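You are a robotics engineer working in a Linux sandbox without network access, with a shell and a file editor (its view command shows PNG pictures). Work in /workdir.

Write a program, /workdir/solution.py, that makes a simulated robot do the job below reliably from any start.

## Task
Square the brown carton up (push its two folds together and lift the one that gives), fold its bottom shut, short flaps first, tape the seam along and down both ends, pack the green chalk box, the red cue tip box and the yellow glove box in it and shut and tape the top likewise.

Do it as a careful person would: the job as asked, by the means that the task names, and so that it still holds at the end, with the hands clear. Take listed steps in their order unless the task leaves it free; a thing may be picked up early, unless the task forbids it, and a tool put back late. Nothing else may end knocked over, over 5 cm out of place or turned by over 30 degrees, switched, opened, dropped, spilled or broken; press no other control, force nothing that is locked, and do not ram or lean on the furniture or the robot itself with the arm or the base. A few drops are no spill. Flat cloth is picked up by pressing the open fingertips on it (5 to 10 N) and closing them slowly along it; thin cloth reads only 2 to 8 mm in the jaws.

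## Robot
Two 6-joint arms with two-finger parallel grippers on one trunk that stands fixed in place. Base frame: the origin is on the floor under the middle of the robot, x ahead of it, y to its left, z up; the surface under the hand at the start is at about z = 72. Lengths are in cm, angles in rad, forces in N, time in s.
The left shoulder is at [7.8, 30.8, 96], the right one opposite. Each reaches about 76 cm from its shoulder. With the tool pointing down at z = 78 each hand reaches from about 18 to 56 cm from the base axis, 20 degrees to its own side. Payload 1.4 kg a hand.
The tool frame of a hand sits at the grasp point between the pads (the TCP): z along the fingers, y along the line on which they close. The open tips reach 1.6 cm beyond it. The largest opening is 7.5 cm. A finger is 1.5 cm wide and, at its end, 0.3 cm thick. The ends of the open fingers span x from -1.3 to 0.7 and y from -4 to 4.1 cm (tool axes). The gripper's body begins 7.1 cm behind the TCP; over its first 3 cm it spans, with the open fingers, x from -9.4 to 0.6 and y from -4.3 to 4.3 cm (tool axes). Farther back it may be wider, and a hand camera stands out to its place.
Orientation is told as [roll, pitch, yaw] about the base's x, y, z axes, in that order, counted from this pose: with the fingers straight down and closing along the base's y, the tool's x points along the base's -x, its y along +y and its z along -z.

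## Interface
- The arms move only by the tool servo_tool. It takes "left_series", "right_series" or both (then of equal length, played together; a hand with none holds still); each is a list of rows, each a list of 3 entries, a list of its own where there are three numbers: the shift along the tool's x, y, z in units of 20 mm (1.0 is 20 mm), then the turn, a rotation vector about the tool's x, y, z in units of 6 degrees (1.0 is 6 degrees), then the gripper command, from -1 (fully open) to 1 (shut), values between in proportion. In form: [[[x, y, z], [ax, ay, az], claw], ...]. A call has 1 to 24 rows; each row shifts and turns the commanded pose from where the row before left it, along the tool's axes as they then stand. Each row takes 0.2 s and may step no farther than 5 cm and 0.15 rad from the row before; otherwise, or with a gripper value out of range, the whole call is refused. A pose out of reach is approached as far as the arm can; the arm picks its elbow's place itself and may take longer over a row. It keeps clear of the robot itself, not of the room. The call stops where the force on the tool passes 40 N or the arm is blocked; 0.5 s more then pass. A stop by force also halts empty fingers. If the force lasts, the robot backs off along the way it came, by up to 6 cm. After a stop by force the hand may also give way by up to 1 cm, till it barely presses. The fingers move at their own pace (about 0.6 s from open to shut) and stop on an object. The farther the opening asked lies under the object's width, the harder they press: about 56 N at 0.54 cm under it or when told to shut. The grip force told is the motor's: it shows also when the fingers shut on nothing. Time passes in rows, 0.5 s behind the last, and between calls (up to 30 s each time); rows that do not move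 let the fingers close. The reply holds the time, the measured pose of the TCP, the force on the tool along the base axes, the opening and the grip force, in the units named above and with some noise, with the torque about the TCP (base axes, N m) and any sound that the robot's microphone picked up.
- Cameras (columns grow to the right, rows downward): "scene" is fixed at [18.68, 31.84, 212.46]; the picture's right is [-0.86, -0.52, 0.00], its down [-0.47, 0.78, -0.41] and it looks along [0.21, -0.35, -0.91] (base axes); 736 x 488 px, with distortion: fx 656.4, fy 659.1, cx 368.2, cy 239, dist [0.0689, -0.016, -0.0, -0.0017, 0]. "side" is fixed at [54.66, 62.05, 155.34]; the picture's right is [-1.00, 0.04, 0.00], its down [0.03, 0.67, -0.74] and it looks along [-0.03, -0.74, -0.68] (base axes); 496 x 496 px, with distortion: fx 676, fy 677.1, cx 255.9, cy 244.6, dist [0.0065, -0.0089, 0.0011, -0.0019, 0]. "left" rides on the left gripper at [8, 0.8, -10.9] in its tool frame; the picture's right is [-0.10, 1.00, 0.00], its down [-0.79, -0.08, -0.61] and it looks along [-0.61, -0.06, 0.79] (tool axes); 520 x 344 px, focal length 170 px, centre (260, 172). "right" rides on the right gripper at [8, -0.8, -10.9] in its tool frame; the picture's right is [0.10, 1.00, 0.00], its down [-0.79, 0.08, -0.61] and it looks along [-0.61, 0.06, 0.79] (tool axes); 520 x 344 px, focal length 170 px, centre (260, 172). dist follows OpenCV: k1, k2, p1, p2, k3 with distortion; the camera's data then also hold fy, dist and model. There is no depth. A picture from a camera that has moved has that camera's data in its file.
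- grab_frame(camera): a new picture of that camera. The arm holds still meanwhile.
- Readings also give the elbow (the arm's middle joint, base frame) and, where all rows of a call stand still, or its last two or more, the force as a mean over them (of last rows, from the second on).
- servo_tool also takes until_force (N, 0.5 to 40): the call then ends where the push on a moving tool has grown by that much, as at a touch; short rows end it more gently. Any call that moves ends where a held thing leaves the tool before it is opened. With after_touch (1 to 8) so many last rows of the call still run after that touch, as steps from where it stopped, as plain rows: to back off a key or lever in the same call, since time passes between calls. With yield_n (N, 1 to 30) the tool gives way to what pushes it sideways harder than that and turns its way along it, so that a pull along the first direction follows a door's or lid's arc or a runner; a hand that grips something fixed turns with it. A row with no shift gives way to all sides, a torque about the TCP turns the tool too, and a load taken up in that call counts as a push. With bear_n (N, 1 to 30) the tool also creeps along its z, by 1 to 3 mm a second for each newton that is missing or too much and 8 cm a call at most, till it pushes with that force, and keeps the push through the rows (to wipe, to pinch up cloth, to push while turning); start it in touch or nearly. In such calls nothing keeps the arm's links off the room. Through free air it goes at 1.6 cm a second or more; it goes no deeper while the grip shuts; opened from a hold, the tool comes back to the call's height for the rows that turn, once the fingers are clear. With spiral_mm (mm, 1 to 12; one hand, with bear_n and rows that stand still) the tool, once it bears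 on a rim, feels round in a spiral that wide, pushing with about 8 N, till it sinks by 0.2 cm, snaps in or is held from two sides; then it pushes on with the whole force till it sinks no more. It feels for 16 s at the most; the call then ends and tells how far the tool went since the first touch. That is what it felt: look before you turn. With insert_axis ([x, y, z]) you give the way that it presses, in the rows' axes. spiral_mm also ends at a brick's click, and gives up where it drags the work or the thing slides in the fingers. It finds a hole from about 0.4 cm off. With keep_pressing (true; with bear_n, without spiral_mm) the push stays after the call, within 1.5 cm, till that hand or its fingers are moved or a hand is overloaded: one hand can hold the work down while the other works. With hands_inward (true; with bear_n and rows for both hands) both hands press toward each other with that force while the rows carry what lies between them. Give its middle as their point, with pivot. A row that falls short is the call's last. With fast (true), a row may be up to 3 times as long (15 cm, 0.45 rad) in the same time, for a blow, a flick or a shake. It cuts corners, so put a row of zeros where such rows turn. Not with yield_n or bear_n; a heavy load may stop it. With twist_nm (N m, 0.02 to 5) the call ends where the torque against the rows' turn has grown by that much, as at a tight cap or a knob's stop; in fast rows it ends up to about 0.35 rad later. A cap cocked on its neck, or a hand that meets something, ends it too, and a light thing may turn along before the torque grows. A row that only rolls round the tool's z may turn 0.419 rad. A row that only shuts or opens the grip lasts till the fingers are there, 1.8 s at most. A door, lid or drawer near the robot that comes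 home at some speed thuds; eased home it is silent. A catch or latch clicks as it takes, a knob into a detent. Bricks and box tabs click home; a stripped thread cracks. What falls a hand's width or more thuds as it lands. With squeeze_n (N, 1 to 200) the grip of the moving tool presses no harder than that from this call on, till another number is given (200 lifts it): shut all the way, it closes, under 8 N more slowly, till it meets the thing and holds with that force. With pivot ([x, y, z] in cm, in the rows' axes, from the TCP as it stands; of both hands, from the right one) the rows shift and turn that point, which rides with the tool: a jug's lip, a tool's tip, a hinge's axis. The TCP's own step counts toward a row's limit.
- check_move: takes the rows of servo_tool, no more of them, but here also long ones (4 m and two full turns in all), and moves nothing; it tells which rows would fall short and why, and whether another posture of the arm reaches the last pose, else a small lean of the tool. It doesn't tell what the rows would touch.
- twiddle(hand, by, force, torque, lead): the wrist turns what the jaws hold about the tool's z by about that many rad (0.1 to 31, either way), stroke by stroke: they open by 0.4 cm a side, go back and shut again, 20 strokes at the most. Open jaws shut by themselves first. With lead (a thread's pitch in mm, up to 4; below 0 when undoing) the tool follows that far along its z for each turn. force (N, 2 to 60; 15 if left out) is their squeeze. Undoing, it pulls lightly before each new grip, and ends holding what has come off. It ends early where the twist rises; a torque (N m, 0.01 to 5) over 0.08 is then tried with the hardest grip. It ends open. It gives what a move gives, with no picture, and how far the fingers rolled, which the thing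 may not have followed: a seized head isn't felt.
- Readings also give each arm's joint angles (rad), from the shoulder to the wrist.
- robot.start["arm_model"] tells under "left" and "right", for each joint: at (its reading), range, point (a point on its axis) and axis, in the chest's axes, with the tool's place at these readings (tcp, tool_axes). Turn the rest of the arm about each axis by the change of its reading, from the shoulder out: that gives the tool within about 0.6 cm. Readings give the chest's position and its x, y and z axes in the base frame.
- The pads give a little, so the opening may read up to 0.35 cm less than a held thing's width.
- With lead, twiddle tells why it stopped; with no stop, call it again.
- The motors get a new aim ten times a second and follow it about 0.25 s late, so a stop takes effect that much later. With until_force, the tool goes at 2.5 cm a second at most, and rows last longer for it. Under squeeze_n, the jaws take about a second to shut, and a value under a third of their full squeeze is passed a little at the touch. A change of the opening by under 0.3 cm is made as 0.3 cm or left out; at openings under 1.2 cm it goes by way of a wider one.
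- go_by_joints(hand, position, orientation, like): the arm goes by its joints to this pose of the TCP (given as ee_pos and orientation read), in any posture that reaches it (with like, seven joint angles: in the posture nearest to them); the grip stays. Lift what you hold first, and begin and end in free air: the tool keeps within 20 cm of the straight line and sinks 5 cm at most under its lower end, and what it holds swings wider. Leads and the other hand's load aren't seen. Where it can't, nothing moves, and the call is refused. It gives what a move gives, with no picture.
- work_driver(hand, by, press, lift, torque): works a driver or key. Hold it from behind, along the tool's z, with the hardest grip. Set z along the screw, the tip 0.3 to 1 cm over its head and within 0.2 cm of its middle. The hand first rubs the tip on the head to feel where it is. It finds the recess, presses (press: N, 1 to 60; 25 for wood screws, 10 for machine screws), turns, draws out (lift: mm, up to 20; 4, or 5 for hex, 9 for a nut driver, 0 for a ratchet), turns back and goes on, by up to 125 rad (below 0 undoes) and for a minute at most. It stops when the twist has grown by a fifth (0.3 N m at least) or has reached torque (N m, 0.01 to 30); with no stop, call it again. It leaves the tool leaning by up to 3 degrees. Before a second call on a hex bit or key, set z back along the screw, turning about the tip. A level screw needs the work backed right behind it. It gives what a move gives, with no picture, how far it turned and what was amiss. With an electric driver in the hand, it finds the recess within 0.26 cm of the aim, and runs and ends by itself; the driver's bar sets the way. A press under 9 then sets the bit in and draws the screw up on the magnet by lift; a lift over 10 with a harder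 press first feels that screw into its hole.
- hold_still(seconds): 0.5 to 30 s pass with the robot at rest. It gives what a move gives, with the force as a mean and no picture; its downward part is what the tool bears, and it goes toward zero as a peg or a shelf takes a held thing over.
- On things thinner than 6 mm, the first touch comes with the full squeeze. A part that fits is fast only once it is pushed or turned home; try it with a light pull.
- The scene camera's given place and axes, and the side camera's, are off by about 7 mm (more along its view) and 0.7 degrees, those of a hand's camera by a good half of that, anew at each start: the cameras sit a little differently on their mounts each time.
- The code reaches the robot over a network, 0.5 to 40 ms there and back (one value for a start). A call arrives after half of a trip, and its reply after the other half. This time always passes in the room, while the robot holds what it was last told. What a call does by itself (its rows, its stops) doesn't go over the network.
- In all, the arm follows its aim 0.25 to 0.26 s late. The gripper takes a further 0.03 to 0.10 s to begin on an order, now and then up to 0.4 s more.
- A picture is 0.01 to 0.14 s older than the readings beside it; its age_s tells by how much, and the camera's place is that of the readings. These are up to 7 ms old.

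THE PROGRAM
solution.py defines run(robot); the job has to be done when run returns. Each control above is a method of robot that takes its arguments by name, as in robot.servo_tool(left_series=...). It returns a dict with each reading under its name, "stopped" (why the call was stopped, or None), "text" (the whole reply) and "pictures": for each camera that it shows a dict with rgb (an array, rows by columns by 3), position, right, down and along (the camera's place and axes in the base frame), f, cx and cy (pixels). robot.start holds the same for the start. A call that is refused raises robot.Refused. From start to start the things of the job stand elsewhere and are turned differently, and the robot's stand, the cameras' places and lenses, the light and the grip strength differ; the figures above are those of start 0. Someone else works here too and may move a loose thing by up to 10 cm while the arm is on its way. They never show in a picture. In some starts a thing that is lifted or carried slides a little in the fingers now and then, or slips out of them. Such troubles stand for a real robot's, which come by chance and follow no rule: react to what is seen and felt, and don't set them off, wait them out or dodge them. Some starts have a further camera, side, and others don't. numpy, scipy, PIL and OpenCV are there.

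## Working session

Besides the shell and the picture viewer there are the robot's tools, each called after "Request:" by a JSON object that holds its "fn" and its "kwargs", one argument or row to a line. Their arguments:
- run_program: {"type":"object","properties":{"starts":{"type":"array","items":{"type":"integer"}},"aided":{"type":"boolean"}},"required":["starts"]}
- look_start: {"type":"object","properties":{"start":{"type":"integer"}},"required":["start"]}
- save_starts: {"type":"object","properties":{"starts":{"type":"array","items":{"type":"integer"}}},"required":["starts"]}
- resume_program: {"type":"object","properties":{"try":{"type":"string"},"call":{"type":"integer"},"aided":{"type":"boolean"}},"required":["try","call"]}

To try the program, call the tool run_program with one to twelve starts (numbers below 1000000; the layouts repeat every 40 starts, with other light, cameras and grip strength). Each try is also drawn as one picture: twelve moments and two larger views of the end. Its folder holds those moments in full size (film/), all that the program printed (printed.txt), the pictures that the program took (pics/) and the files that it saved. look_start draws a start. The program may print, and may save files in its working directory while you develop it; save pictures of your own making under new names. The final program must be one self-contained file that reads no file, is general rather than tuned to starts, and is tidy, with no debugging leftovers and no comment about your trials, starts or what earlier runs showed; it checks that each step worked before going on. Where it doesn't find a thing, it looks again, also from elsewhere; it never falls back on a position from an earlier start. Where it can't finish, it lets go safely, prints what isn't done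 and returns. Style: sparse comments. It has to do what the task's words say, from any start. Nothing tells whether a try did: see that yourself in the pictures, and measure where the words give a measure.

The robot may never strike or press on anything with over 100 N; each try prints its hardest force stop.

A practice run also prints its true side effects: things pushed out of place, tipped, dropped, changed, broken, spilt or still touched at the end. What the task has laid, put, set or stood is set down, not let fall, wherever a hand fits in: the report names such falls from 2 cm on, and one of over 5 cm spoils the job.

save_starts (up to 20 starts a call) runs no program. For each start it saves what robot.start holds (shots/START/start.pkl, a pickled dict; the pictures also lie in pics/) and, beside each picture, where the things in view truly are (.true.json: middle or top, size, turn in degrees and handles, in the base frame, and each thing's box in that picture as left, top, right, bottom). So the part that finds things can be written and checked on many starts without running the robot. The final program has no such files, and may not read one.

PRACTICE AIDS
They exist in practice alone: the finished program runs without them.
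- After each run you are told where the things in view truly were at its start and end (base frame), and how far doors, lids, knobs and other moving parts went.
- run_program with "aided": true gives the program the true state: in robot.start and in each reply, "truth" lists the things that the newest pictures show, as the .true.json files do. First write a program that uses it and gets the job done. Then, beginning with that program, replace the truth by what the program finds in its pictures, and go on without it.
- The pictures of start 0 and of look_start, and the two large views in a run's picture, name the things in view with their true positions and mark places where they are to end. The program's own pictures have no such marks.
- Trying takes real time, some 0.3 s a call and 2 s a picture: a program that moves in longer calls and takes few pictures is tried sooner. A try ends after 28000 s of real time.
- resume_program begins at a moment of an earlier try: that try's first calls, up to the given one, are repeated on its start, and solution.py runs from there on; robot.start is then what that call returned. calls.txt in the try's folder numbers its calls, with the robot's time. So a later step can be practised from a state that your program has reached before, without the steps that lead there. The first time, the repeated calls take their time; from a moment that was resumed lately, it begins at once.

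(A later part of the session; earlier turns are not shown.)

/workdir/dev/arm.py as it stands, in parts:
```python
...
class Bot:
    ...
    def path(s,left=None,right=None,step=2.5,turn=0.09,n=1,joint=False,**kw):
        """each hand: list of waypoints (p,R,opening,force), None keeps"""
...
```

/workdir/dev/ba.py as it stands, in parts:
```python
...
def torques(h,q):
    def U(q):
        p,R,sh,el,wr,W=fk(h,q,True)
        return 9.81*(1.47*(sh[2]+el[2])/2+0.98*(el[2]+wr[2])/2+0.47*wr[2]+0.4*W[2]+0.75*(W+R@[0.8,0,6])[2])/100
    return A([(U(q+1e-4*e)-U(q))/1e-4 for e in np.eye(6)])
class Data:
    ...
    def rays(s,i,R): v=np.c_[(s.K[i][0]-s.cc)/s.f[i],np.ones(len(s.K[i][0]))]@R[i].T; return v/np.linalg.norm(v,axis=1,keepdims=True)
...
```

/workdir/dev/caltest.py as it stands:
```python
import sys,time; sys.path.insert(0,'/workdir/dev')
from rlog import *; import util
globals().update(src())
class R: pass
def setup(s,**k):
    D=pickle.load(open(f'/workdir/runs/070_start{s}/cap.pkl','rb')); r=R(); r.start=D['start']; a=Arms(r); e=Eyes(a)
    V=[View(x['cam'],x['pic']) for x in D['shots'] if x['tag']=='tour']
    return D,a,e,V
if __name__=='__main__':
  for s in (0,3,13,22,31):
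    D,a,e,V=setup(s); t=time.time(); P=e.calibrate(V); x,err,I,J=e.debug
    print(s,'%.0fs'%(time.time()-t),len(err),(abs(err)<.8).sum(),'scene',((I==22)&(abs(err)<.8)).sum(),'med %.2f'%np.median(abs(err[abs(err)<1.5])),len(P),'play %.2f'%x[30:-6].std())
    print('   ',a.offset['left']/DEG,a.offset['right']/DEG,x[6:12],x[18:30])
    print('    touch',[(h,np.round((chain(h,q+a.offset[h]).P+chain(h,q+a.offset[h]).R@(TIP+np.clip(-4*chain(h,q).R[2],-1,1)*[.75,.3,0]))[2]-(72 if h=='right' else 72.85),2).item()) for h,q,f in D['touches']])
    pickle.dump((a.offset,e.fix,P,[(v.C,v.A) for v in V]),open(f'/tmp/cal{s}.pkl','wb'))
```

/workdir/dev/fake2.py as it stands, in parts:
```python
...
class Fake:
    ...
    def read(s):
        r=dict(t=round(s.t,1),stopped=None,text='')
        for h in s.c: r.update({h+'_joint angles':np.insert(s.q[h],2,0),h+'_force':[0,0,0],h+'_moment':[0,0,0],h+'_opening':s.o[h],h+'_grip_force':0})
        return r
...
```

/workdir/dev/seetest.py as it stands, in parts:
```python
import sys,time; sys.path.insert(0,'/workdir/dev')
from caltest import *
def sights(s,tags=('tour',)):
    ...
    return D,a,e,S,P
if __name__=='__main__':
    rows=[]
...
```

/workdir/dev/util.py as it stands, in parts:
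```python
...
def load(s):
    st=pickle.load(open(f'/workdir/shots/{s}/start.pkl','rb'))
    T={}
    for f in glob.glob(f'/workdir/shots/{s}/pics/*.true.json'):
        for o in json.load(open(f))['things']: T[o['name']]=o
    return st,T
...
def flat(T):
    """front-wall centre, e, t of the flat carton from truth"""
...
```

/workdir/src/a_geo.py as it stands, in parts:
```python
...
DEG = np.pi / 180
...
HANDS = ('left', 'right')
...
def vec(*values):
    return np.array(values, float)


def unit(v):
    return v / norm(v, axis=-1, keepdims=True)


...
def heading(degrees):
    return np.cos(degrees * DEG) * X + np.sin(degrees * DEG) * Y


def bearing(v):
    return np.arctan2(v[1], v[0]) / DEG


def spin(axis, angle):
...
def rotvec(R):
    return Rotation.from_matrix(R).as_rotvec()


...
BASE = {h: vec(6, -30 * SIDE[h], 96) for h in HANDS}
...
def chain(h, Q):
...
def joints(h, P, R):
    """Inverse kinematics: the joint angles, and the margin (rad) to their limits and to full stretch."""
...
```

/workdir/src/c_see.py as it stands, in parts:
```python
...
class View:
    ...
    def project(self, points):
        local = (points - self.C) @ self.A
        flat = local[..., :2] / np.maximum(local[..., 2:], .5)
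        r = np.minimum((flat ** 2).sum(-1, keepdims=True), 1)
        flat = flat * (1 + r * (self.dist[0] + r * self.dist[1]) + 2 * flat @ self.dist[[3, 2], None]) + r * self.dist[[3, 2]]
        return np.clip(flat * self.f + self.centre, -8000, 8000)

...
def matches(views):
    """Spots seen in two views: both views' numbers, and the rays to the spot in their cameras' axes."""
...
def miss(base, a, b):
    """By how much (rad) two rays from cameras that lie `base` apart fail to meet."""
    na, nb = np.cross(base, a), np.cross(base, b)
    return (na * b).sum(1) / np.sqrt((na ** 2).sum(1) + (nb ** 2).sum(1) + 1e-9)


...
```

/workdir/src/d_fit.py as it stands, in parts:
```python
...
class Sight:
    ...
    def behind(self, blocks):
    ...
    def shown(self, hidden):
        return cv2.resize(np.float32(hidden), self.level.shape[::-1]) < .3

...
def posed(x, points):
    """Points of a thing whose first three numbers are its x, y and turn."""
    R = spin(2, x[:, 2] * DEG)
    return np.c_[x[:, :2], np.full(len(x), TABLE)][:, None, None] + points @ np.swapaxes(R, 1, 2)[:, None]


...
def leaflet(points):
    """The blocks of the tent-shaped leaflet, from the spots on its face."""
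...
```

```bash
cd /workdir; cat > dev/rich.py <<'EOF'
import sys; sys.path.insert(0,'/workdir/dev')
from seetest import *
import ba
def outline(S,x,L):
    R=spin(2,x[2]*DEG); mid=vec(x[0],x[1],72); out=[]
    for i,s in enumerate(S):
        v=s.view; ok=np.float32(s.shown(s.hidden|s.behind(L))); st=np.float32(s.strength); br=s.map('brown',L)
        for k in range(4):
            n=R@heading(90*k); d=np.cross(Z,n); half=(18.5,12.6); m=mid+half[k%2]*n; outside=(v.C-m)@n>0; m=m+Z*(0 if outside else (.85,1.05)[k%2])
            P=m+np.linspace(-1,1,16)[:,None]*(half[1-k%2]-1)*d; uv=v.project(P); tg=unit(v.project(P+.1*d)-uv); nn=np.c_[-tg[:,1],tg[:,0]]; nn*=np.sign(((v.project(P+.1*n)-uv)*nn).sum(1))[:,None]
            w=np.float32(uv[:,None]+np.arange(-8,8.1,.5)[:,None]*nn[:,None]); b=cv2.remap(br,w,None,1); pr=cv2.remap(st,w,None,1); good=(cv2.remap(ok,w,None,1).min(1)>.9)&(b[:,:5].mean(1)>.5)&(pr[:,-5:].mean(1)<.1)&((P-v.C)@v.A[:,2]>5)
            hi,lo=pr[:,:5].mean(1,keepdims=True),pr[:,-5:].mean(1,keepdims=True); sft=np.clip(((pr-lo)/(hi-lo+1e-6)-.5)*2.5+.5,0,1).sum(1)*.5-8.25
            if good.sum()>2: out+=[(i,k,outside,r) for r in v.rays((uv+sft[:,None]*nn)[good])]
    return [np.array(c) for c in zip(*out)]
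def data(s):
    try: return pickle.load(open(f'/tmp/rich{s}.pkl','rb'))
    except FileNotFoundError: pass
    D,a,e,S,P=sights(s,('tour','low','touch')); L=leaflet(P); c,ee,t=util.flat(D['truth']); mid=c+7.5*ee
    f=fit(S[:23:2],lambda x:{'brown':posed(x,FLAT)},[*mid[:2],bearing(ee)],[1,1,2],L); V=[k.view for k in S]; Q=[]
    for v in V:
        if v.camera=='scene': Q.append(np.zeros(6)); continue
        C,A=v.told; at,ax=e.mount[v.camera]; Q.append(joints(v.camera,C-A@ax.T@at,A@ax.T)[0])
    d=dict(M=matches(V),E=outline(S,f.x,L),Q=np.array(Q),cam=[v.camera for v in V],tag=[x['tag'] for x in D['shots']][:len(V)],mount=e.mount,scene=V[22].told,true=np.r_[mid[:2],bearing(ee)],off=a.offset,fix=e.fix,guess=f.x,touches=D['touches'],drag=[x['drag'].get(x['cam'],np.zeros(6)) for x in D['shots']][:len(V)])
    d['tau']=np.array([ba.torques(h,q) if h!='scene' else np.zeros(6) for h,q in zip(d['cam'],Q)])
    pickle.dump(d,open(f'/tmp/rich{s}.pkl','wb')); return d
def solve(d,use,sig,mean={},px=1.,epx=1.,fixed=None):
    n=len(d['cam']); names=dict(oL=6,mL=6,oR=6,mR=6,sc=6,car=3,size=2,kL=6,kR=6,k=6,pL=6,pR=6,p=6,bl=6,play=6*n); sl={}; i=0
    for k,m in names.items(): sl[k]=slice(i,i+m); i+=m
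    sp=np.concatenate([np.resize(sig.get(k,sig.get(k[:-1]+'*',0)),m) for k,m in names.items()])+1e-9; mu=np.concatenate([np.resize(mean.get(k,0),m) for k,m in names.items()]); x=np.zeros(i)
    x[sl['oL']],x[sl['oR']]=d['off']['left']/DEG,d['off']['right']/DEG; x[sl['car']]=d['guess']-d['true']; x=np.where(sp>1e-6,x/sp,0)
    def cams(x):
        x=x*sp+mu; g=lambda k:x[...,sl[k]]; C=[];A=[]
        for i,h in enumerate(d['cam']):
            if h=='scene': c,a=d['scene']; fx=g('sc')
            else:
                s=h[0].upper(); t=d['tau'][i]; dq=g('o'+s)+(g('k'+s)+g('k'))*t+(g('p'+s)+g('p'))*np.tanh(t/.03)+g('bl')*d['drag'][i]+g('play')[...,6*i:6*i+6]
                k=chain(h,d['Q'][i]+dq*DEG); c,a=k.P+k.R@d['mount'][h][0],k.R@d['mount'][h][1]; fx=g('m'+s)
            C.append(c+(a@fx[...,:3,None])[...,0]); A.append(a@Rotation.from_rotvec(fx[...,3:]*DEG).as_matrix())
        car=g('car')+d['true']
        for k in range(4):
            for z in ((.85,1.05)[k%2],0):
                R=spin(2,(car[...,2]+90*k)*DEG); C.append(np.concatenate([car[...,:2],72+z+0*car[...,:1]],-1)+R[...,0]*((18.5,12.6)[k%2]+g('size')[...,k%2,None])); A.append(R)
        return np.stack(C),np.stack(A)
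    I,J,f1,f2=d['M']; ok=use[I]&use[J]; ei,ek,eo,er=d['E']; oe=use[ei]
    I,J=np.r_[I[ok],ei[oe]],np.r_[J[ok],(n+2*ek+eo)[oe]]; f1,f2=np.r_[f1[ok],er[oe]],np.r_[f2[ok],np.tile(Y,(oe.sum(),1))]; isE=J>=n
    sh=np.array([656 if h=='scene' else 170 for h in d['cam']]+[170.]*8); W=np.where(isE,np.minimum(sh[I],400),np.sqrt(2/(sh[I]**-2+sh[J]**-2)))
    for tol in np.r_[np.geomspace(6,.4,9),[.4]*4]:
        (C,A),(mv,tn)=cams(x),cams(x+1e-4*np.eye(len(x)))
        turns=rotvec((tn@np.swapaxes(A,1,2)[:,None]).reshape(-1,3,3)).reshape(mv.shape); G=np.swapaxes(np.concatenate([mv-C[:,None],turns],-1),1,2).reshape(-1,len(x))/1e-4
        base,a,b=C[I]-C[J],(A[I]@f1[...,None])[...,0],(A[J]@f2[...,None])[...,0]; err=miss(base,a,b)
        sl_=[np.transpose([miss(*v(1e-5*e))-err for e in np.eye(3)])/1e-5 for v in (lambda e:(base+e,a,b),lambda e:(base,a+np.cross(e,a),b),lambda e:(base,a,b+np.cross(e,b)))]
        T=np.where(isE,max(tol,.8),tol); tr=W/np.sqrt(1+(err*W/T)**2)/(1+(err*W/T/3)**2)/np.where(isE,epx*T/.8,px*T/.4)
        col=np.c_[6*I[:,None]+np.arange(6),6*J[:,None]+np.arange(6)]
        Dm=coo_matrix(((np.hstack([sl_[0],sl_[1],-sl_[0],sl_[2]])*tr[:,None]).ravel(),(np.arange(len(I)).repeat(12),col.ravel())),(len(I),len(G))).tocsr()
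        H=G.T@(Dm.T@Dm@G)+np.eye(len(x)); x=x-np.linalg.solve(H,G.T@(Dm.T@(err*tr))+x)
    r=abs(err*W); sd=np.sqrt(np.diag(np.linalg.inv(H)))*sp
    return {k:(x*sp+mu)[v] for k,v in sl.items()},{k:sd[v] for k,v in sl.items()},(np.median(r[~isE&(r<1.5)]),np.median(r[isE]),isE.sum(),(x**2).sum()),(C,A)
BASIC={'oL':[1,1,1,3,3,3],'oR':[1,1,1,3,3,3],'mL':[.25]*3+[.4]*3,'mR':[.25]*3+[.4]*3,'sc':.7,'car':3,'play':[.05,.1,.1,.25,.25,.25]}
if __name__=='__main__':
  for s in (0,3,13,22,31):
    d=data(s); use=np.array([t!='touch' for t in d['tag']])
    x,sd,q,_=solve(d,use,dict(BASIC,car=[.07,.07,.3],size=.3,k=[0,.2,.3,1,1,1],p=[0,0,0,.4,.4,.4],bl=.2,play=[.05,.07,.07,.12,.12,.12]),px=.6)
    print(s,np.array(q),'size',x['size'],'car',x['car'],'play',x['play'].reshape(-1,6).std(0)); print('   o',x['oL'],x['oR'],'m',x['mL'],x['mR']); print('   k',x['k'],'p',x['p'],'bl',x['bl'])
  print(sd['k'],sd['p'],sd['bl'],sd['oL'],d['tau'][:31].min(0),d['tau'][:31].max(0))
EOF
time python3 dev/rich.py
```

```text
0 [   0.14    0.42 1292.    185.44] size [-0.05  0.01] car [-0.53 -0.08 -0.3 ] play [0.03 0.03 0.03 0.06 0.13 0.1 ]
   o [ 0.22  0.25 -0.87  0.59  0.85 -1.59] [-1.22  0.65 -2.64  4.42 -2.54  0.14] m [-0.25  0.12 -0.32 -0.01  0.09  0.28] [-0.32 -0.38  0.43 -0.16 -0.05  0.19]
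   k [ 0.   -0.05 -0.15 -0.25  0.4  -0.05] p [ 0.   -0.    0.   -0.37  0.06  0.08] bl [-0.16 -0.08  0.13  0.03 -0.12 -0.09]
3 [   0.17    0.5  1247.    116.23] size [-0.08 -0.08] car [-0.16 -0.07  0.7 ] play [0.02 0.03 0.03 0.07 0.12 0.09]
   o [-0.68  0.24  0.05 -0.11 -1.68 -1.81] [ 0.32  0.18 -0.43  0.7   0.79 -0.16] m [-0.06  0.05 -0.33  0.18 -0.27 -0.13] [-0.03 -0.26  0.15  0.    0.12  0.11]
   k [ 0.   -0.03  0.01 -0.51  0.18  0.08] p [ 0.   -0.   -0.    0.08  0.05 -0.09] bl [-0.2  -0.11 -0.05 -0.1  -0.25 -0.27]
13 [  0.12   0.52 931.    92.96] size [-0.02 -0.04] car [ 0.   -0.26 -0.28] play [0.02 0.02 0.03 0.07 0.08 0.06]
   o [-0.18  0.17  0.54 -2.35 -1.95 -1.4 ] [-0.02  0.4  -0.53 -0.13  1.2  -0.85] m [ 0.3   0.27 -0.8  -0.02  0.38  0.11] [ 0.02  0.29 -0.45 -0.17  0.01 -0.02]
   k [ 0.   -0.03  0.04 -0.2   0.16 -0.08] p [ 0.   -0.   -0.   -0.04  0.01 -0.04] bl [-0.14 -0.05 -0.03 -0.04 -0.14 -0.13]
22 [   0.15    0.41 1179.    255.01] size [ 0.07 -0.03] car [-0.42 -0.37 -0.32] play [0.03 0.05 0.05 0.1  0.13 0.11]
   o [ 0.73  0.36  0.21 -1.98  0.25 -0.62] [-1.44  1.14 -1.92  4.21 -1.26 -2.68] m [-0.24  0.47 -0.82 -0.29  0.23  0.35] [ 0.25 -0.35  0.29  0.02  0.02 -0.22]
   k [ 0.   -0.01 -0.    0.07  1.43  0.07] p [ 0.   -0.   -0.   -0.5  -0.04 -0.07] bl [-0.14 -0.07  0.04  0.02 -0.08 -0.07]
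31 [  0.17   0.5  836.   178.2 ] size [0.27 0.01] car [ 0.04 -0.23 -0.71] play [0.03 0.04 0.05 0.11 0.09 0.13]
   o [ 0.6  -0.06  0.48 -3.98  0.15 -1.43] [ 0.32  0.04 -0.32 -1.27  1.67  0.72] m [ 0.    0.7  -0.58 -0.12 -0.24 -0.15] [-0.21 -0.11  0.15 -0.44 -0.53 -0.25]
   k [ 0.   -0.02  0.02 -0.23 -0.1  -0.11] p [ 0.   -0.   -0.    0.17 -0.01 -0.18] bl [-0.17 -0.09 -0.07 -0.26 -0.24 -0.48]
[0.   0.01 0.05 0.16 0.34 0.99] [0.   0.   0.   0.32 0.06 0.06] [0.02 0.03 0.03 0.03 0.03 0.03] [0.07 0.17 0.33 0.35 0.08 0.38] [  0.   -13.11  -6.32  -1.11  -0.37  -0.04] [0.   0.   0.   0.02 0.24 0.05]
real	0m41.010s
user	0m53.713s
sys	0m6.495s
```

```bash
cd /workdir; python3 - <<'EOF'
p='dev/rich.py'; s=open(p).read()
s=s.replace("bl=6,play=6*n)","bl=6,bL=6,bR=6,fL=3,fR=3,play=6*n)")
s=s.replace("fx=g('m'+s)\n","fx=g('m'+s)\n                B=Rotation.from_rotvec(g('b'+s)[...,3:]*DEG).as_matrix(); c=BASE[h]+g('b'+s)[...,:3]+(B@(c-BASE[h])[...,None])[...,0]; a=B@a\n")
s=s.replace("        base,a,b=C[I]-C[J],(A[I]@f1[...,None])[...,0],(A[J]@f2[...,None])[...,0]; err=miss(base,a,b)\n","""        def rays(x):
            x=x*sp+mu; K=np.array([x[sl['f'+h[0].upper()]] if h!='scene' else np.zeros(3) for h in d['cam']]+[np.zeros(3)]*8)
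            def fx(r,k): t=np.where(abs(r[:,2:])>0,(r[:,:2]**2).sum(1,keepdims=True)/(r[:,2:]**2+1e-9),0); return unit(np.c_[r[:,:2]*(1+k[:,:1]/100+k[:,2:]/100*t)*(1+k[:,1:2]/100*[1,-1]),r[:,2]])
            return (A[I]@fx(f1,K[I])[...,None])[...,0],(A[J]@fx(f2,K[J])[...,None])[...,0]
        base=C[I]-C[J]; a,b=rays(x); err=miss(base,a,b); Jf=np.zeros((len(I),len(x)))
        for k in range(sl['fL'].start,sl['fR'].stop):
            if sp[k]>1e-6: Jf[:,k]=(miss(base,*rays(x+1e-4*np.eye(len(x))[k]))-err)/1e-4
""")
s=s.replace("H=G.T@(Dm.T@Dm@G)+np.eye(len(x)); x=x-np.linalg.solve(H,G.T@(Dm.T@(err*tr))+x)","Jx=Dm@G+Jf*tr[:,None]; H=Jx.T@Jx+np.eye(len(x)); x=x-np.linalg.solve(H,Jx.T@(err*tr)+x)")
s=s.replace("(x**2).sum()),","(x**2).sum(),np.log1p(np.minimum(r/.4,8)**2).sum()*.4),")
open(p,'w').write(s)
EOF
cat > /tmp/t.py <<'EOF'
import sys; sys.path.insert(0,'/workdir/dev')
from rich import *
m=[.35,.35,.5,.4,.4,.4]
for s in (0,22,31):
    d=data(s); use=np.array([t!='touch' for t in d['tag']]); B=dict(BASIC,mL=m,mR=m,car=[.07,.07,.3],k=[0,.2,.3,1,1,1],p=[0,0,0,0,.4,.4],bl=.2,play=[.05,.07,.07,.12,.12,.12])
    for name,ex in (('-',{}),('free',dict(car=3)),('f',{'f*':2}),('base',{'b*':.5})):
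        x,sd,q,_=solve(d,use,dict(B,**ex),px=.6); print(s,name,np.array(q)[3:].round(),'car',x['car'],*([x['fL'],x['fR']] if name=='f' else [x['bL'],x['bR']] if name=='base' else [x['oL'],x['oR']]))
EOF
time python3 /tmp/t.py
```

```text
0 - [  182. 12102.] car [-0.51 -0.11 -0.22] [ 0.25  0.37 -1.16  0.91  0.9  -1.61] [-1.2   0.63 -2.78  4.72 -2.53  0.22]
0 free [   47. 12001.] car [-1.81 -0.55 -0.98] [ 1.   -0.08 -0.56  1.59  0.66 -1.2 ] [-1.61 -0.11 -0.75  4.44 -2.53  0.38]
0 f [  178. 12097.] car [-0.51 -0.08 -0.18] [0.44 0.04 0.15] [-0.24 -0.   -0.09]
0 base [   61. 11899.] car [-0.02 -0.   -0.12] [ 0.29 -0.06 -0.57  0.04 -1.45 -0.03] [ 1.33 -0.33 -0.82  0.28 -1.21 -0.11]
22 - [  237. 12782.] car [-0.41 -0.35 -0.45] [ 0.74  0.4  -0.01 -1.53  0.25 -0.68] [-1.46  1.1  -2.14  4.72 -1.26 -2.76]
22 free [   67. 12636.] car [-1.53 -1.56 -1.7 ] [ 1.95  0.17  0.04 -1.18  0.01 -0.2 ] [-2.47  0.18  0.05  4.29 -1.09 -2.67]
22 f [  232. 12784.] car [-0.4  -0.33 -0.42] [ 0.28 -0.02  0.13] [-0.16 -0.19 -0.11]
22 base [   65. 12497.] car [-0.01 -0.01 -0.07] [-0.38  0.24 -0.08  0.34 -1.24 -0.06] [ 1.3   0.24 -0.5   0.75 -1.89 -0.16]
31 - [  155. 13955.] car [ 0.1  -0.16 -0.72] [ 0.74 -0.05  0.52 -4.07  0.11 -1.32] [ 0.27 -0.06 -0.1  -1.38  1.7   0.77]
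31 free [  143. 13934.] car [ 0.24 -0.45 -1.02] [ 0.82  0.17  0.38 -4.18  0.02 -1.42] [-0.09 -0.07  0.19 -1.61  1.79  0.6 ]
31 f [  149. 13948.] car [ 0.13 -0.18 -0.73] [-0.61  0.02 -0.03] [-0.64  0.02 -0.02]
31 base [  159. 13798.] car [ 0.04  0.   -0.32] [-1.23 -0.12  0.21  0.57 -1.47 -0.03] [-0.65 -0.02 -0.1   0.63 -1.28  0.1 ]
real	0m13.324s
user	0m25.129s
sys	0m1.002s
```

```bash
cd /workdir; python3 - <<'EOF'
p='dev/rich.py'; s=open(p).read()
s=s.replace("bl=6,bL=6","bl=6,sL=6,sR=6,cL=6,cR=6,lL=4,lR=4,bL=6")
s=s.replace("+g('bl')*d['drag'][i]","+g('bl')*d['drag'][i]+g('s'+s)*np.sin(d['Q'][i]-QM)+g('c'+s)*(1-np.cos(d['Q'][i]-QM))")
s=s.replace("fx=g('m'+s)\n","fx=g('m'+s); l=g('l'+s); c=c+l[...,:1]*k.upper[...,2]+l[...,1:2]*k.fore[...,0]+l[...,2:3]*k.wrist[...,0]+l[...,3:]*k.turret[...,0]\n")
s=s.replace("def outline","QM=vec(.3,.1,1.8,1,1.57,0)\ndef outline")
open(p,'w').write(s)
EOF
cat > /tmp/t.py <<'EOF'
import sys; sys.path.insert(0,'/workdir/dev')
from rich import *
m=[.35,.35,.5,.4,.4,.4]
for s in (0,22,31):
    d=data(s); use=np.array([t!='touch' for t in d['tag']]); B=dict(BASIC,mL=m,mR=m,car=[.07,.07,.3],k=[0,.2,.3,1,1,1],p=[0,0,0,0,.4,.4],bl=.2,play=[.05,.07,.07,.12,.12,.12])
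    for name,ex,ks in (('sin',{'sL':1,'sR':1},'sL sR'),('sincos',{'sL':1,'sR':1,'cL':1,'cR':1},'cL cR'),('len',{'l*':.5},'lL lR'),('brot',{'b*':[0,0,0,1,1,0]},'bL bR'),('btr',{'b*':[1,1,1,0,0,0]},'bL bR'),('kLR',{'kL':[0,.2,.3,1,1,1],'kR':[0,.2,.3,1,1,1]},'kL kR')):
        x,sd,q,_=solve(d,use,dict(B,**ex),px=.6); print(s,name,np.array(q)[3:].round(),'car',x['car'],*[x[k] for k in ks.split()])
EOF
time python3 /tmp/t.py
```

```text
0 sin [  143. 12038.] car [-0.42 -0.04 -0.2 ] [ 0.47  0.53  0.96  0.6  -0.05 -0.15] [-0.06 -0.86  0.76  0.61 -0.12 -0.08]
0 sincos [  142. 12001.] car [-0.41 -0.01 -0.26] [-1.04  0.99 -0.31 -0.11 -0.35 -0.02] [ 0.76 -0.59 -0.14 -0.02  1.26  0.29]
0 len [  150. 12022.] car [-0.38 -0.06 -0.24] [ 0.27  0.41  0.18 -0.31] [ 0.46  0.66 -0.12  0.51]
0 brot [  133. 11992.] car [-0.37 -0.04 -0.51] [-0.   0.  -0.  -0.1 -1.7 -0. ] [ 0.   -0.   -0.    0.79 -1.38 -0.  ]
0 btr [   50. 11984.] car [-0.01 -0.01  0.1 ] [ 0.61 -0.24 -0.17  0.   -0.    0.  ] [ 1.86 -0.27 -0.36  0.   -0.   -0.  ]
0 kLR [  159. 12087.] car [-0.46 -0.06 -0.18] [ 0.   -0.07 -0.12 -0.07 -0.19 -0.12] [ 0.    0.06  0.03 -0.17  0.16  0.07]
22 sin [  157. 12705.] car [-0.32 -0.19 -0.26] [ 0.48  0.89  0.37 -0.18 -0.14 -0.2 ] [-0.18 -0.75  0.34  0.52  0.8  -0.13]
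22 sincos [  142. 12670.] car [-0.31 -0.15 -0.33] [-0.56 -0.25  0.2  -0.44 -0.22  0.13] [ 1.43 -0.17 -0.74  1.16  1.33  0.39]
22 len [  162. 12793.] car [-0.26 -0.22 -0.16] [ 0.13  0.26  0.3  -0.67] [ 0.5   0.34 -0.27  0.89]
22 brot [  150. 12539.] car [-0.28 -0.24 -0.76] [-0.    0.   -0.    0.39 -1.63 -0.  ] [ 0.    0.   -0.    1.18 -2.46 -0.  ]
22 btr [   52. 12634.] car [-0.02 -0.01  0.17] [-0.09  0.39  0.16  0.   -0.   -0.  ] [ 1.92  0.55  0.32  0.   -0.   -0.  ]
22 kLR [  152. 12776.] car [-0.32 -0.2  -0.3 ] [ 0.   -0.11 -0.07 -0.37 -1.1  -0.15] [0.   0.12 0.06 0.36 1.65 0.18]
31 sin [  133. 13910.] car [ 0.15 -0.12 -0.63] [ 0.17 -0.02 -0.17 -1.14 -0.59 -0.2 ] [-0.11 -0.81 -0.81 -1.11 -0.36 -0.29]
31 sincos [  118. 13904.] car [ 0.17 -0.11 -0.68] [-1.12  0.12 -0.31  0.04 -0.32  0.02] [ 0.88  0.3  -1.05  0.07  0.75  0.1 ]
31 len [  147. 13922.] car [ 0.09 -0.12 -0.66] [ 0.02  0.25 -0.22 -0.62] [ 0.07 -0.29 -0.22 -0.  ]
31 brot [  161. 13850.] car [ 0.25 -0.04 -0.78] [-0.   -0.    0.    0.64 -1.07  0.  ] [-0.    0.   -0.    0.84 -0.78 -0.  ]
31 btr [  135. 13902.] car [-0.   -0.   -0.08] [-0.9   0.06  0.57  0.   -0.   -0.  ] [-0.16  0.23  0.8   0.   -0.   -0.  ]
31 kLR [  156. 13946.] car [ 0.12 -0.15 -0.7 ] [ 0.   -0.02 -0.02 -0.34 -0.42 -0.53] [0.   0.01 0.04 0.23 0.19 0.44]
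real	0m21.906s
user	0m40.817s
sys	0m2.261s
```

```bash
cd /workdir; python3 - <<'EOF'
p='dev/rich.py'; s=open(p).read()
s=s.replace("return unit(np.c_[r[:,:2]*(1+k[:,:1]/100+k[:,2:]/100*t)*(1+k[:,1:2]/100*[1,-1]),r[:,2]])","return unit(np.c_[r[:,:2]*(1+k[:,:1]/100)+k[:,1:]/170*r[:,2:],r[:,2]])")
s=s.replace("size=2,","size=2,ez=5,").replace("for z in ((.85,1.05)[k%2],0):","for z in ((.85,1.05)[k%2]+g('ez')[...,k,None],g('ez')[...,4,None]):")
open(p,'w').write(s)
EOF
cat > /tmp/t.py <<'EOF'
import sys; sys.path.insert(0,'/workdir/dev')
from rich import *
m=[.35,.35,.5,.4,.4,.4]
for s in (0,3,13,22,31):
    d=data(s); use=np.array([t!='touch' for t in d['tag']]); B=dict(BASIC,mL=m,mR=m,car=[.07,.07,.3],k=[0,.2,.3,1,1,1],p=[0,0,0,0,.4,.4],bl=.2,play=[.05,.07,.07,.12,.12,.12])
    st=pickle.load(open(f'runs/070_start{s}/cap.pkl','rb'))['start']
    for name,ex,ks in (('-',{},''),('pp',{'f*':1},'fL fR'),('ez',{'ez':.5,'size':.3},'ez size')):
        x,sd,q,_=solve(d,use,dict(B,**ex),px=.6); print(s,name,np.array(q)[3:].round(),'car',x['car'],*[x[k] for k in ks.split()])
    for h in HANDS:
        q0=np.delete(st[h+'_joint angles'],2); t=ba.torques(h,q0); dq=x['o'+h[0].upper()]+x['k']*t
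        print('    ',h,dq,'tcp err',chain(h,q0+dq*DEG).P-chain(h,q0).P)
EOF
time python3 /tmp/t.py
```

```text
0 - [  182. 12102.] car [-0.51 -0.11 -0.22]
0 pp [  180. 12075.] car [-0.52 -0.08 -0.22] [ 0.76 -0.18  1.54] [-0.01 -0.09  0.45]
0 ez [  169. 12038.] car [-0.55 -0.05 -0.31] [ 0.4  -0.05 -0.44 -0.01  0.42] [-0.03  0.14]
     left [ 0.37  0.83 -0.49  1.19  0.81 -1.4 ] tcp err [-0.28 -0.   -0.19]
     right [-1.31  0.98 -1.71  4.67 -2.5   0.13] tcp err [-1.14 -0.12  0.56]
3 - [  110. 12150.] car [-0.13 -0.06  0.66]
3 pp [  108. 12147.] car [-0.13 -0.08  0.6 ] [-0.33 -0.23  0.13] [ 0.28 -0.01  0.03]
3 ez [   98. 12110.] car [-0.14 -0.04  0.76] [ 0.02 -0.73 -0.63  0.12 -0.21] [-0.13  0.01]
     left [-0.67  0.53  0.16 -0.29 -1.78 -1.64] tcp err [ 0.11 -0.06 -0.36]
     right [ 0.35  0.67 -0.28  0.44  0.83 -0.17] tcp err [-0.06 -0.07 -0.24]
13 - [   78. 12970.] car [ 0.   -0.24 -0.28]
13 pp [   79. 12964.] car [-0.01 -0.24 -0.28] [ 0.08  0.12 -0.19] [0.25 0.29 0.1 ]
13 ez [   60. 12910.] car [ 0.08 -0.2  -0.38] [ 0.48 -0.17 -0.63 -0.8  -0.34] [-0.2   0.02]
     left [-0.05  0.57  0.44 -2.54 -2.02 -1.11] tcp err [ 0.58 -0.84 -0.51]
     right [-0.11  0.78 -0.37 -0.4   1.26 -0.92] tcp err [ 0.5  -0.25 -0.36]
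22 - [  237. 12782.] car [-0.41 -0.35 -0.45]
22 pp [  233. 12785.] car [-0.41 -0.33 -0.44] [ 0.28 -0.44  0.66] [-0.21  0.03 -0.08]
22 ez [  176. 12757.] car [-0.37 -0.27 -0.32] [ 0.44 -0.61 -0.82 -0.18 -0.01] [-0.12  0.11]
     left [ 0.9   0.68  0.07 -1.38  0.15 -0.42] tcp err [ 0.14 -0.64 -0.49]
     right [-1.56  1.41 -1.44  4.34 -1.21 -2.79] tcp err [-0.75 -1.12  0.26]
31 - [  155. 13955.] car [ 0.1  -0.16 -0.72]
31 pp [  152. 13940.] car [ 0.13 -0.17 -0.71] [-0.57 -0.14 -0.27] [-0.59 -0.02 -0.87]
31 ez [  160. 13875.] car [ 0.12 -0.17 -0.77] [ 0.27 -0.32 -0.86 -0.91 -0.35] [0.21 0.06]
     left [ 0.6   0.34  0.58 -4.41  0.02 -1.32] tcp err [ 1.56  0.56 -0.63]
     right [ 0.25  0.38 -0.04 -1.79  1.74  0.73] tcp err [ 0.86  0.11 -0.34]
real	0m19.720s
user	0m36.639s
sys	0m1.757s
```

```bash
cd /workdir; cat > /tmp/t.py <<'EOF'
import sys; sys.path.insert(0,'/workdir/dev')
from rich import *
m=[.35,.35,.5,.4,.4,.4]
for s in (0,3,13,22,31):
    d=data(s); use=np.array([t!='touch' for t in d['tag']]); B=dict(BASIC,mL=m,mR=m,car=[.07,.07,.3],k=[0,.2,.3,1,1,1],p=[0,0,0,0,.4,.4],bl=.2,play=[.05,.07,.07,.12,.12,.12])
    st=pickle.load(open(f'runs/070_start{s}/cap.pkl','rb'))['start']
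    x,sd,q,_=solve(d,use,dict(B,**{'ez':.3,'size':.3,'b*':[1.5,1.5,1.5,0,0,0]}),mean=dict(ez=[.45,0,0,0,0]),px=.6); print(s,np.array(q)[3:].round(),'car',x['car'],x['ez'],x['size'],'k',x['k'])
    for h in HANDS:
        q0=np.delete(st[h+'_joint angles'],2); t=ba.torques(h,q0); H=h[0].upper(); dq=x['o'+H]+x['k']*t; b=x['b'+H][:3]
        print('    ',h,dq,'b',b,'tcp err',b+chain(h,q0+dq*DEG).P-chain(h,q0).P,'m',x['m'+H][:3])
print(sd['bR'],sd['oR'])
EOF
time python3 /tmp/t.py
```

```text
0 [   38. 11909.] car [-0.01 -0.    0.12] [ 0.46  0.02 -0.37  0.03  0.28] [-0.24 -0.02] k [ 0.   -0.04 -0.05 -0.26 -0.59 -0.02]
     left [-0.03  0.54  0.29  1.28  0.71 -1.1 ] b [ 0.57 -0.44  0.15] tcp err [-0.16 -0.43 -0.15] m [-0.26  0.01 -0.11]
     right [-0.47 -0.01  0.11  4.43 -2.53  0.39] b [ 1.91 -0.35 -0.32] tcp err [-0.02 -0.08  0.1 ] m [-0.27  0.09  0.14]
3 [   82. 12115.] car [-0.01 -0.01  0.26] [ 0.38 -0.31 -0.26  0.28  0.17] [-0.14 -0.03] k [ 0.   -0.03 -0.01 -0.52 -0.41  0.1 ]
     left [-0.06  0.48  0.21 -0.2  -1.8  -1.59] b [0.8  0.3  0.33] tcp err [ 0.99 -0.04 -0.02] m [-0.04 -0.01 -0.33]
     right [-0.27  0.52  0.07  0.32  0.86 -0.17] b [0.26 0.47 0.37] tcp err [0.2  0.02 0.07] m [-0.04 -0.25  0.17]
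13 [   39. 12896.] car [-0.01 -0.01 -0.07] [ 0.82  0.2  -0.23 -0.39 -0.01] [-0.19  0.01] k [ 0.   -0.02  0.05 -0.36 -0.13 -0.02]
     left [-0.36  0.71  0.15 -2.57 -2.08 -1.06] b [-0.44  0.37  0.46] tcp err [ 0.33 -0.43 -0.01] m [ 0.39  0.14 -0.63]
     right [ 0.05  0.74 -0.03 -0.69  1.35 -1.04] b [0.07 0.33 0.54] tcp err [0.49 0.1  0.06] m [-0.01  0.34 -0.51]
22 [   43. 12601.] car [-0.01 -0.01  0.24] [ 0.39  0.07 -0.3  -0.16  0.33] [-0.07 -0.06] k [ 0.   -0.04 -0.06 -0.09  0.   -0.08]
     left [ 0.31  0.49  0.13 -1.27 -0.01 -0.05] b [0.11 0.3  0.35] tcp err [ 0.38 -0.1  -0.04] m [-0.2   0.17 -0.19]
     right [-0.85  0.37  0.74  3.83 -1.06 -2.74] b [2.02 0.52 0.36] tcp err [ 0.47 -0.67  0.29] m [ 0.22 -0.09  0.04]
31 [  139. 13846.] car [-0.01 -0.   -0.11] [ 0.66  0.23 -0.25 -0.28  0.11] [0.28 0.05] k [ 0.   -0.03 -0.02 -0.42 -0.95 -0.06]
     left [-0.21  0.46  0.31 -4.43 -0.06 -1.34] b [-0.86  0.13  0.58] tcp err [ 0.55  1.16 -0.02] m [ 0.05  0.62 -0.3 ]
     right [ 0.75  0.38  0.35 -2.19  1.85  0.55] b [0.05 0.26 0.76] tcp err [0.81 0.56 0.24] m [-0.2  -0.2   0.36]
[0.15 0.16 0.17 0.   0.   0.  ] [0.27 0.15 0.33 0.15 0.07 0.39]
real	0m6.521s
user	0m11.875s
sys	0m0.690s
```

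```bash
cd /workdir; python3 - <<'EOF'
p='dev/rich.py'; s=open(p).read()
s=s.replace("size=2,","size=2,al=1,").replace("fx=g('m'+s); l=","fx=g('m'+s); c=c-g('al')*(k.P-chain(h,d['Q'][i]).P); l=")
open(p,'w').write(s)
EOF
cat > /tmp/t.py <<'EOF'
import sys; sys.path.insert(0,'/workdir/dev')
from rich import *
m=[.35,.35,.5,.4,.4,.4]
for s in (0,22,31):
    d=data(s); use=np.array([t!='touch' for t in d['tag']]); B=dict(BASIC,mL=m,mR=m,car=[.07,.07,.3],k=[0,.2,.3,1,1,1],p=[0,0,0,0,.4,.4],bl=.2,play=[.05,.07,.07,.12,.12,.12],ez=.3,size=.3)
    for ex in ({'b*':[1.5,1.5,1.5,0,0,0]},{'al':1},{'al':1,'b*':[1.5,1.5,1.5,0,0,0]},{'b*':[1.5,1.5,1.5,1,1,1]}):
        x,sd,q,_=solve(d,use,dict(B,**ex),mean=dict(ez=[.45,0,0,0,0]),px=.6); print(s,np.array(q)[3:].round(),'car',x['car'],'al',x['al'],sd['al'],x['bL'],x['bR'])
EOF
time python3 /tmp/t.py
```

```text
0 [   38. 11909.] car [-0.01 -0.    0.12] al [-0.] [0.] [ 0.57 -0.44  0.15  0.   -0.   -0.  ] [ 1.91 -0.35 -0.32  0.   -0.   -0.  ]
0 [  169. 12042.] car [-0.55 -0.05 -0.29] al [0.02] [0.04] [-0.  0. -0. -0. -0. -0.] [ 0. -0.  0.  0. -0.  0.]
0 [   39. 11907.] car [-0.01 -0.    0.07] al [-0.05] [0.04] [ 0.61 -0.43  0.16  0.   -0.   -0.  ] [ 1.94 -0.3  -0.32  0.   -0.    0.  ]
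0 [   42. 11819.] car [ 0.01  0.   -0.21] al [-0.] [0.] [ 0.23 -0.43 -0.14  0.49 -1.69 -0.1 ] [ 1.46 -0.53 -1.05  0.53 -1.43 -0.25]
22 [   43. 12601.] car [-0.01 -0.01  0.24] al [-0.] [0.] [ 0.11  0.3   0.35  0.    0.   -0.  ] [ 2.02  0.52  0.36  0.   -0.   -0.  ]
22 [  177. 12763.] car [-0.39 -0.25 -0.34] al [0.17] [0.04] [-0.  0. -0.  0. -0. -0.] [ 0.  0.  0.  0. -0. -0.]
22 [   43. 12601.] car [-0.01 -0.01  0.24] al [-0.01] [0.05] [ 0.11  0.3   0.35  0.    0.   -0.  ] [ 2.03  0.54  0.36  0.   -0.   -0.  ]
22 [   46. 12456.] car [ 0.01  0.01 -0.12] al [-0.] [0.] [-0.52 -0.1   0.26  0.83 -1.46 -0.11] [ 1.45 -0.01 -0.79  1.25 -2.14 -0.32]
31 [  139. 13846.] car [-0.01 -0.   -0.11] al [-0.] [0.] [-0.86  0.13  0.58  0.   -0.    0.  ] [0.05 0.26 0.76 0.   0.   0.  ]
31 [  159. 13880.] car [ 0.11 -0.17 -0.79] al [-0.14] [0.05] [-0.  0. -0.  0. -0.  0.] [ 0.  0.  0.  0. -0. -0.]
31 [  137. 13844.] car [-0.01 -0.   -0.35] al [-0.18] [0.06] [-0.67  0.42  0.59  0.   -0.    0.  ] [-0.05  0.35  0.85  0.   -0.   -0.  ]
31 [  146. 13746.] car [ 0.01  0.   -0.13] al [-0.] [0.] [-1.72 -0.35  0.51  1.02 -1.99  0.1 ] [-0.79 -0.29 -0.32  1.08 -1.84  0.41]
real	0m14.714s
user	0m27.452s
sys	0m1.371s
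```

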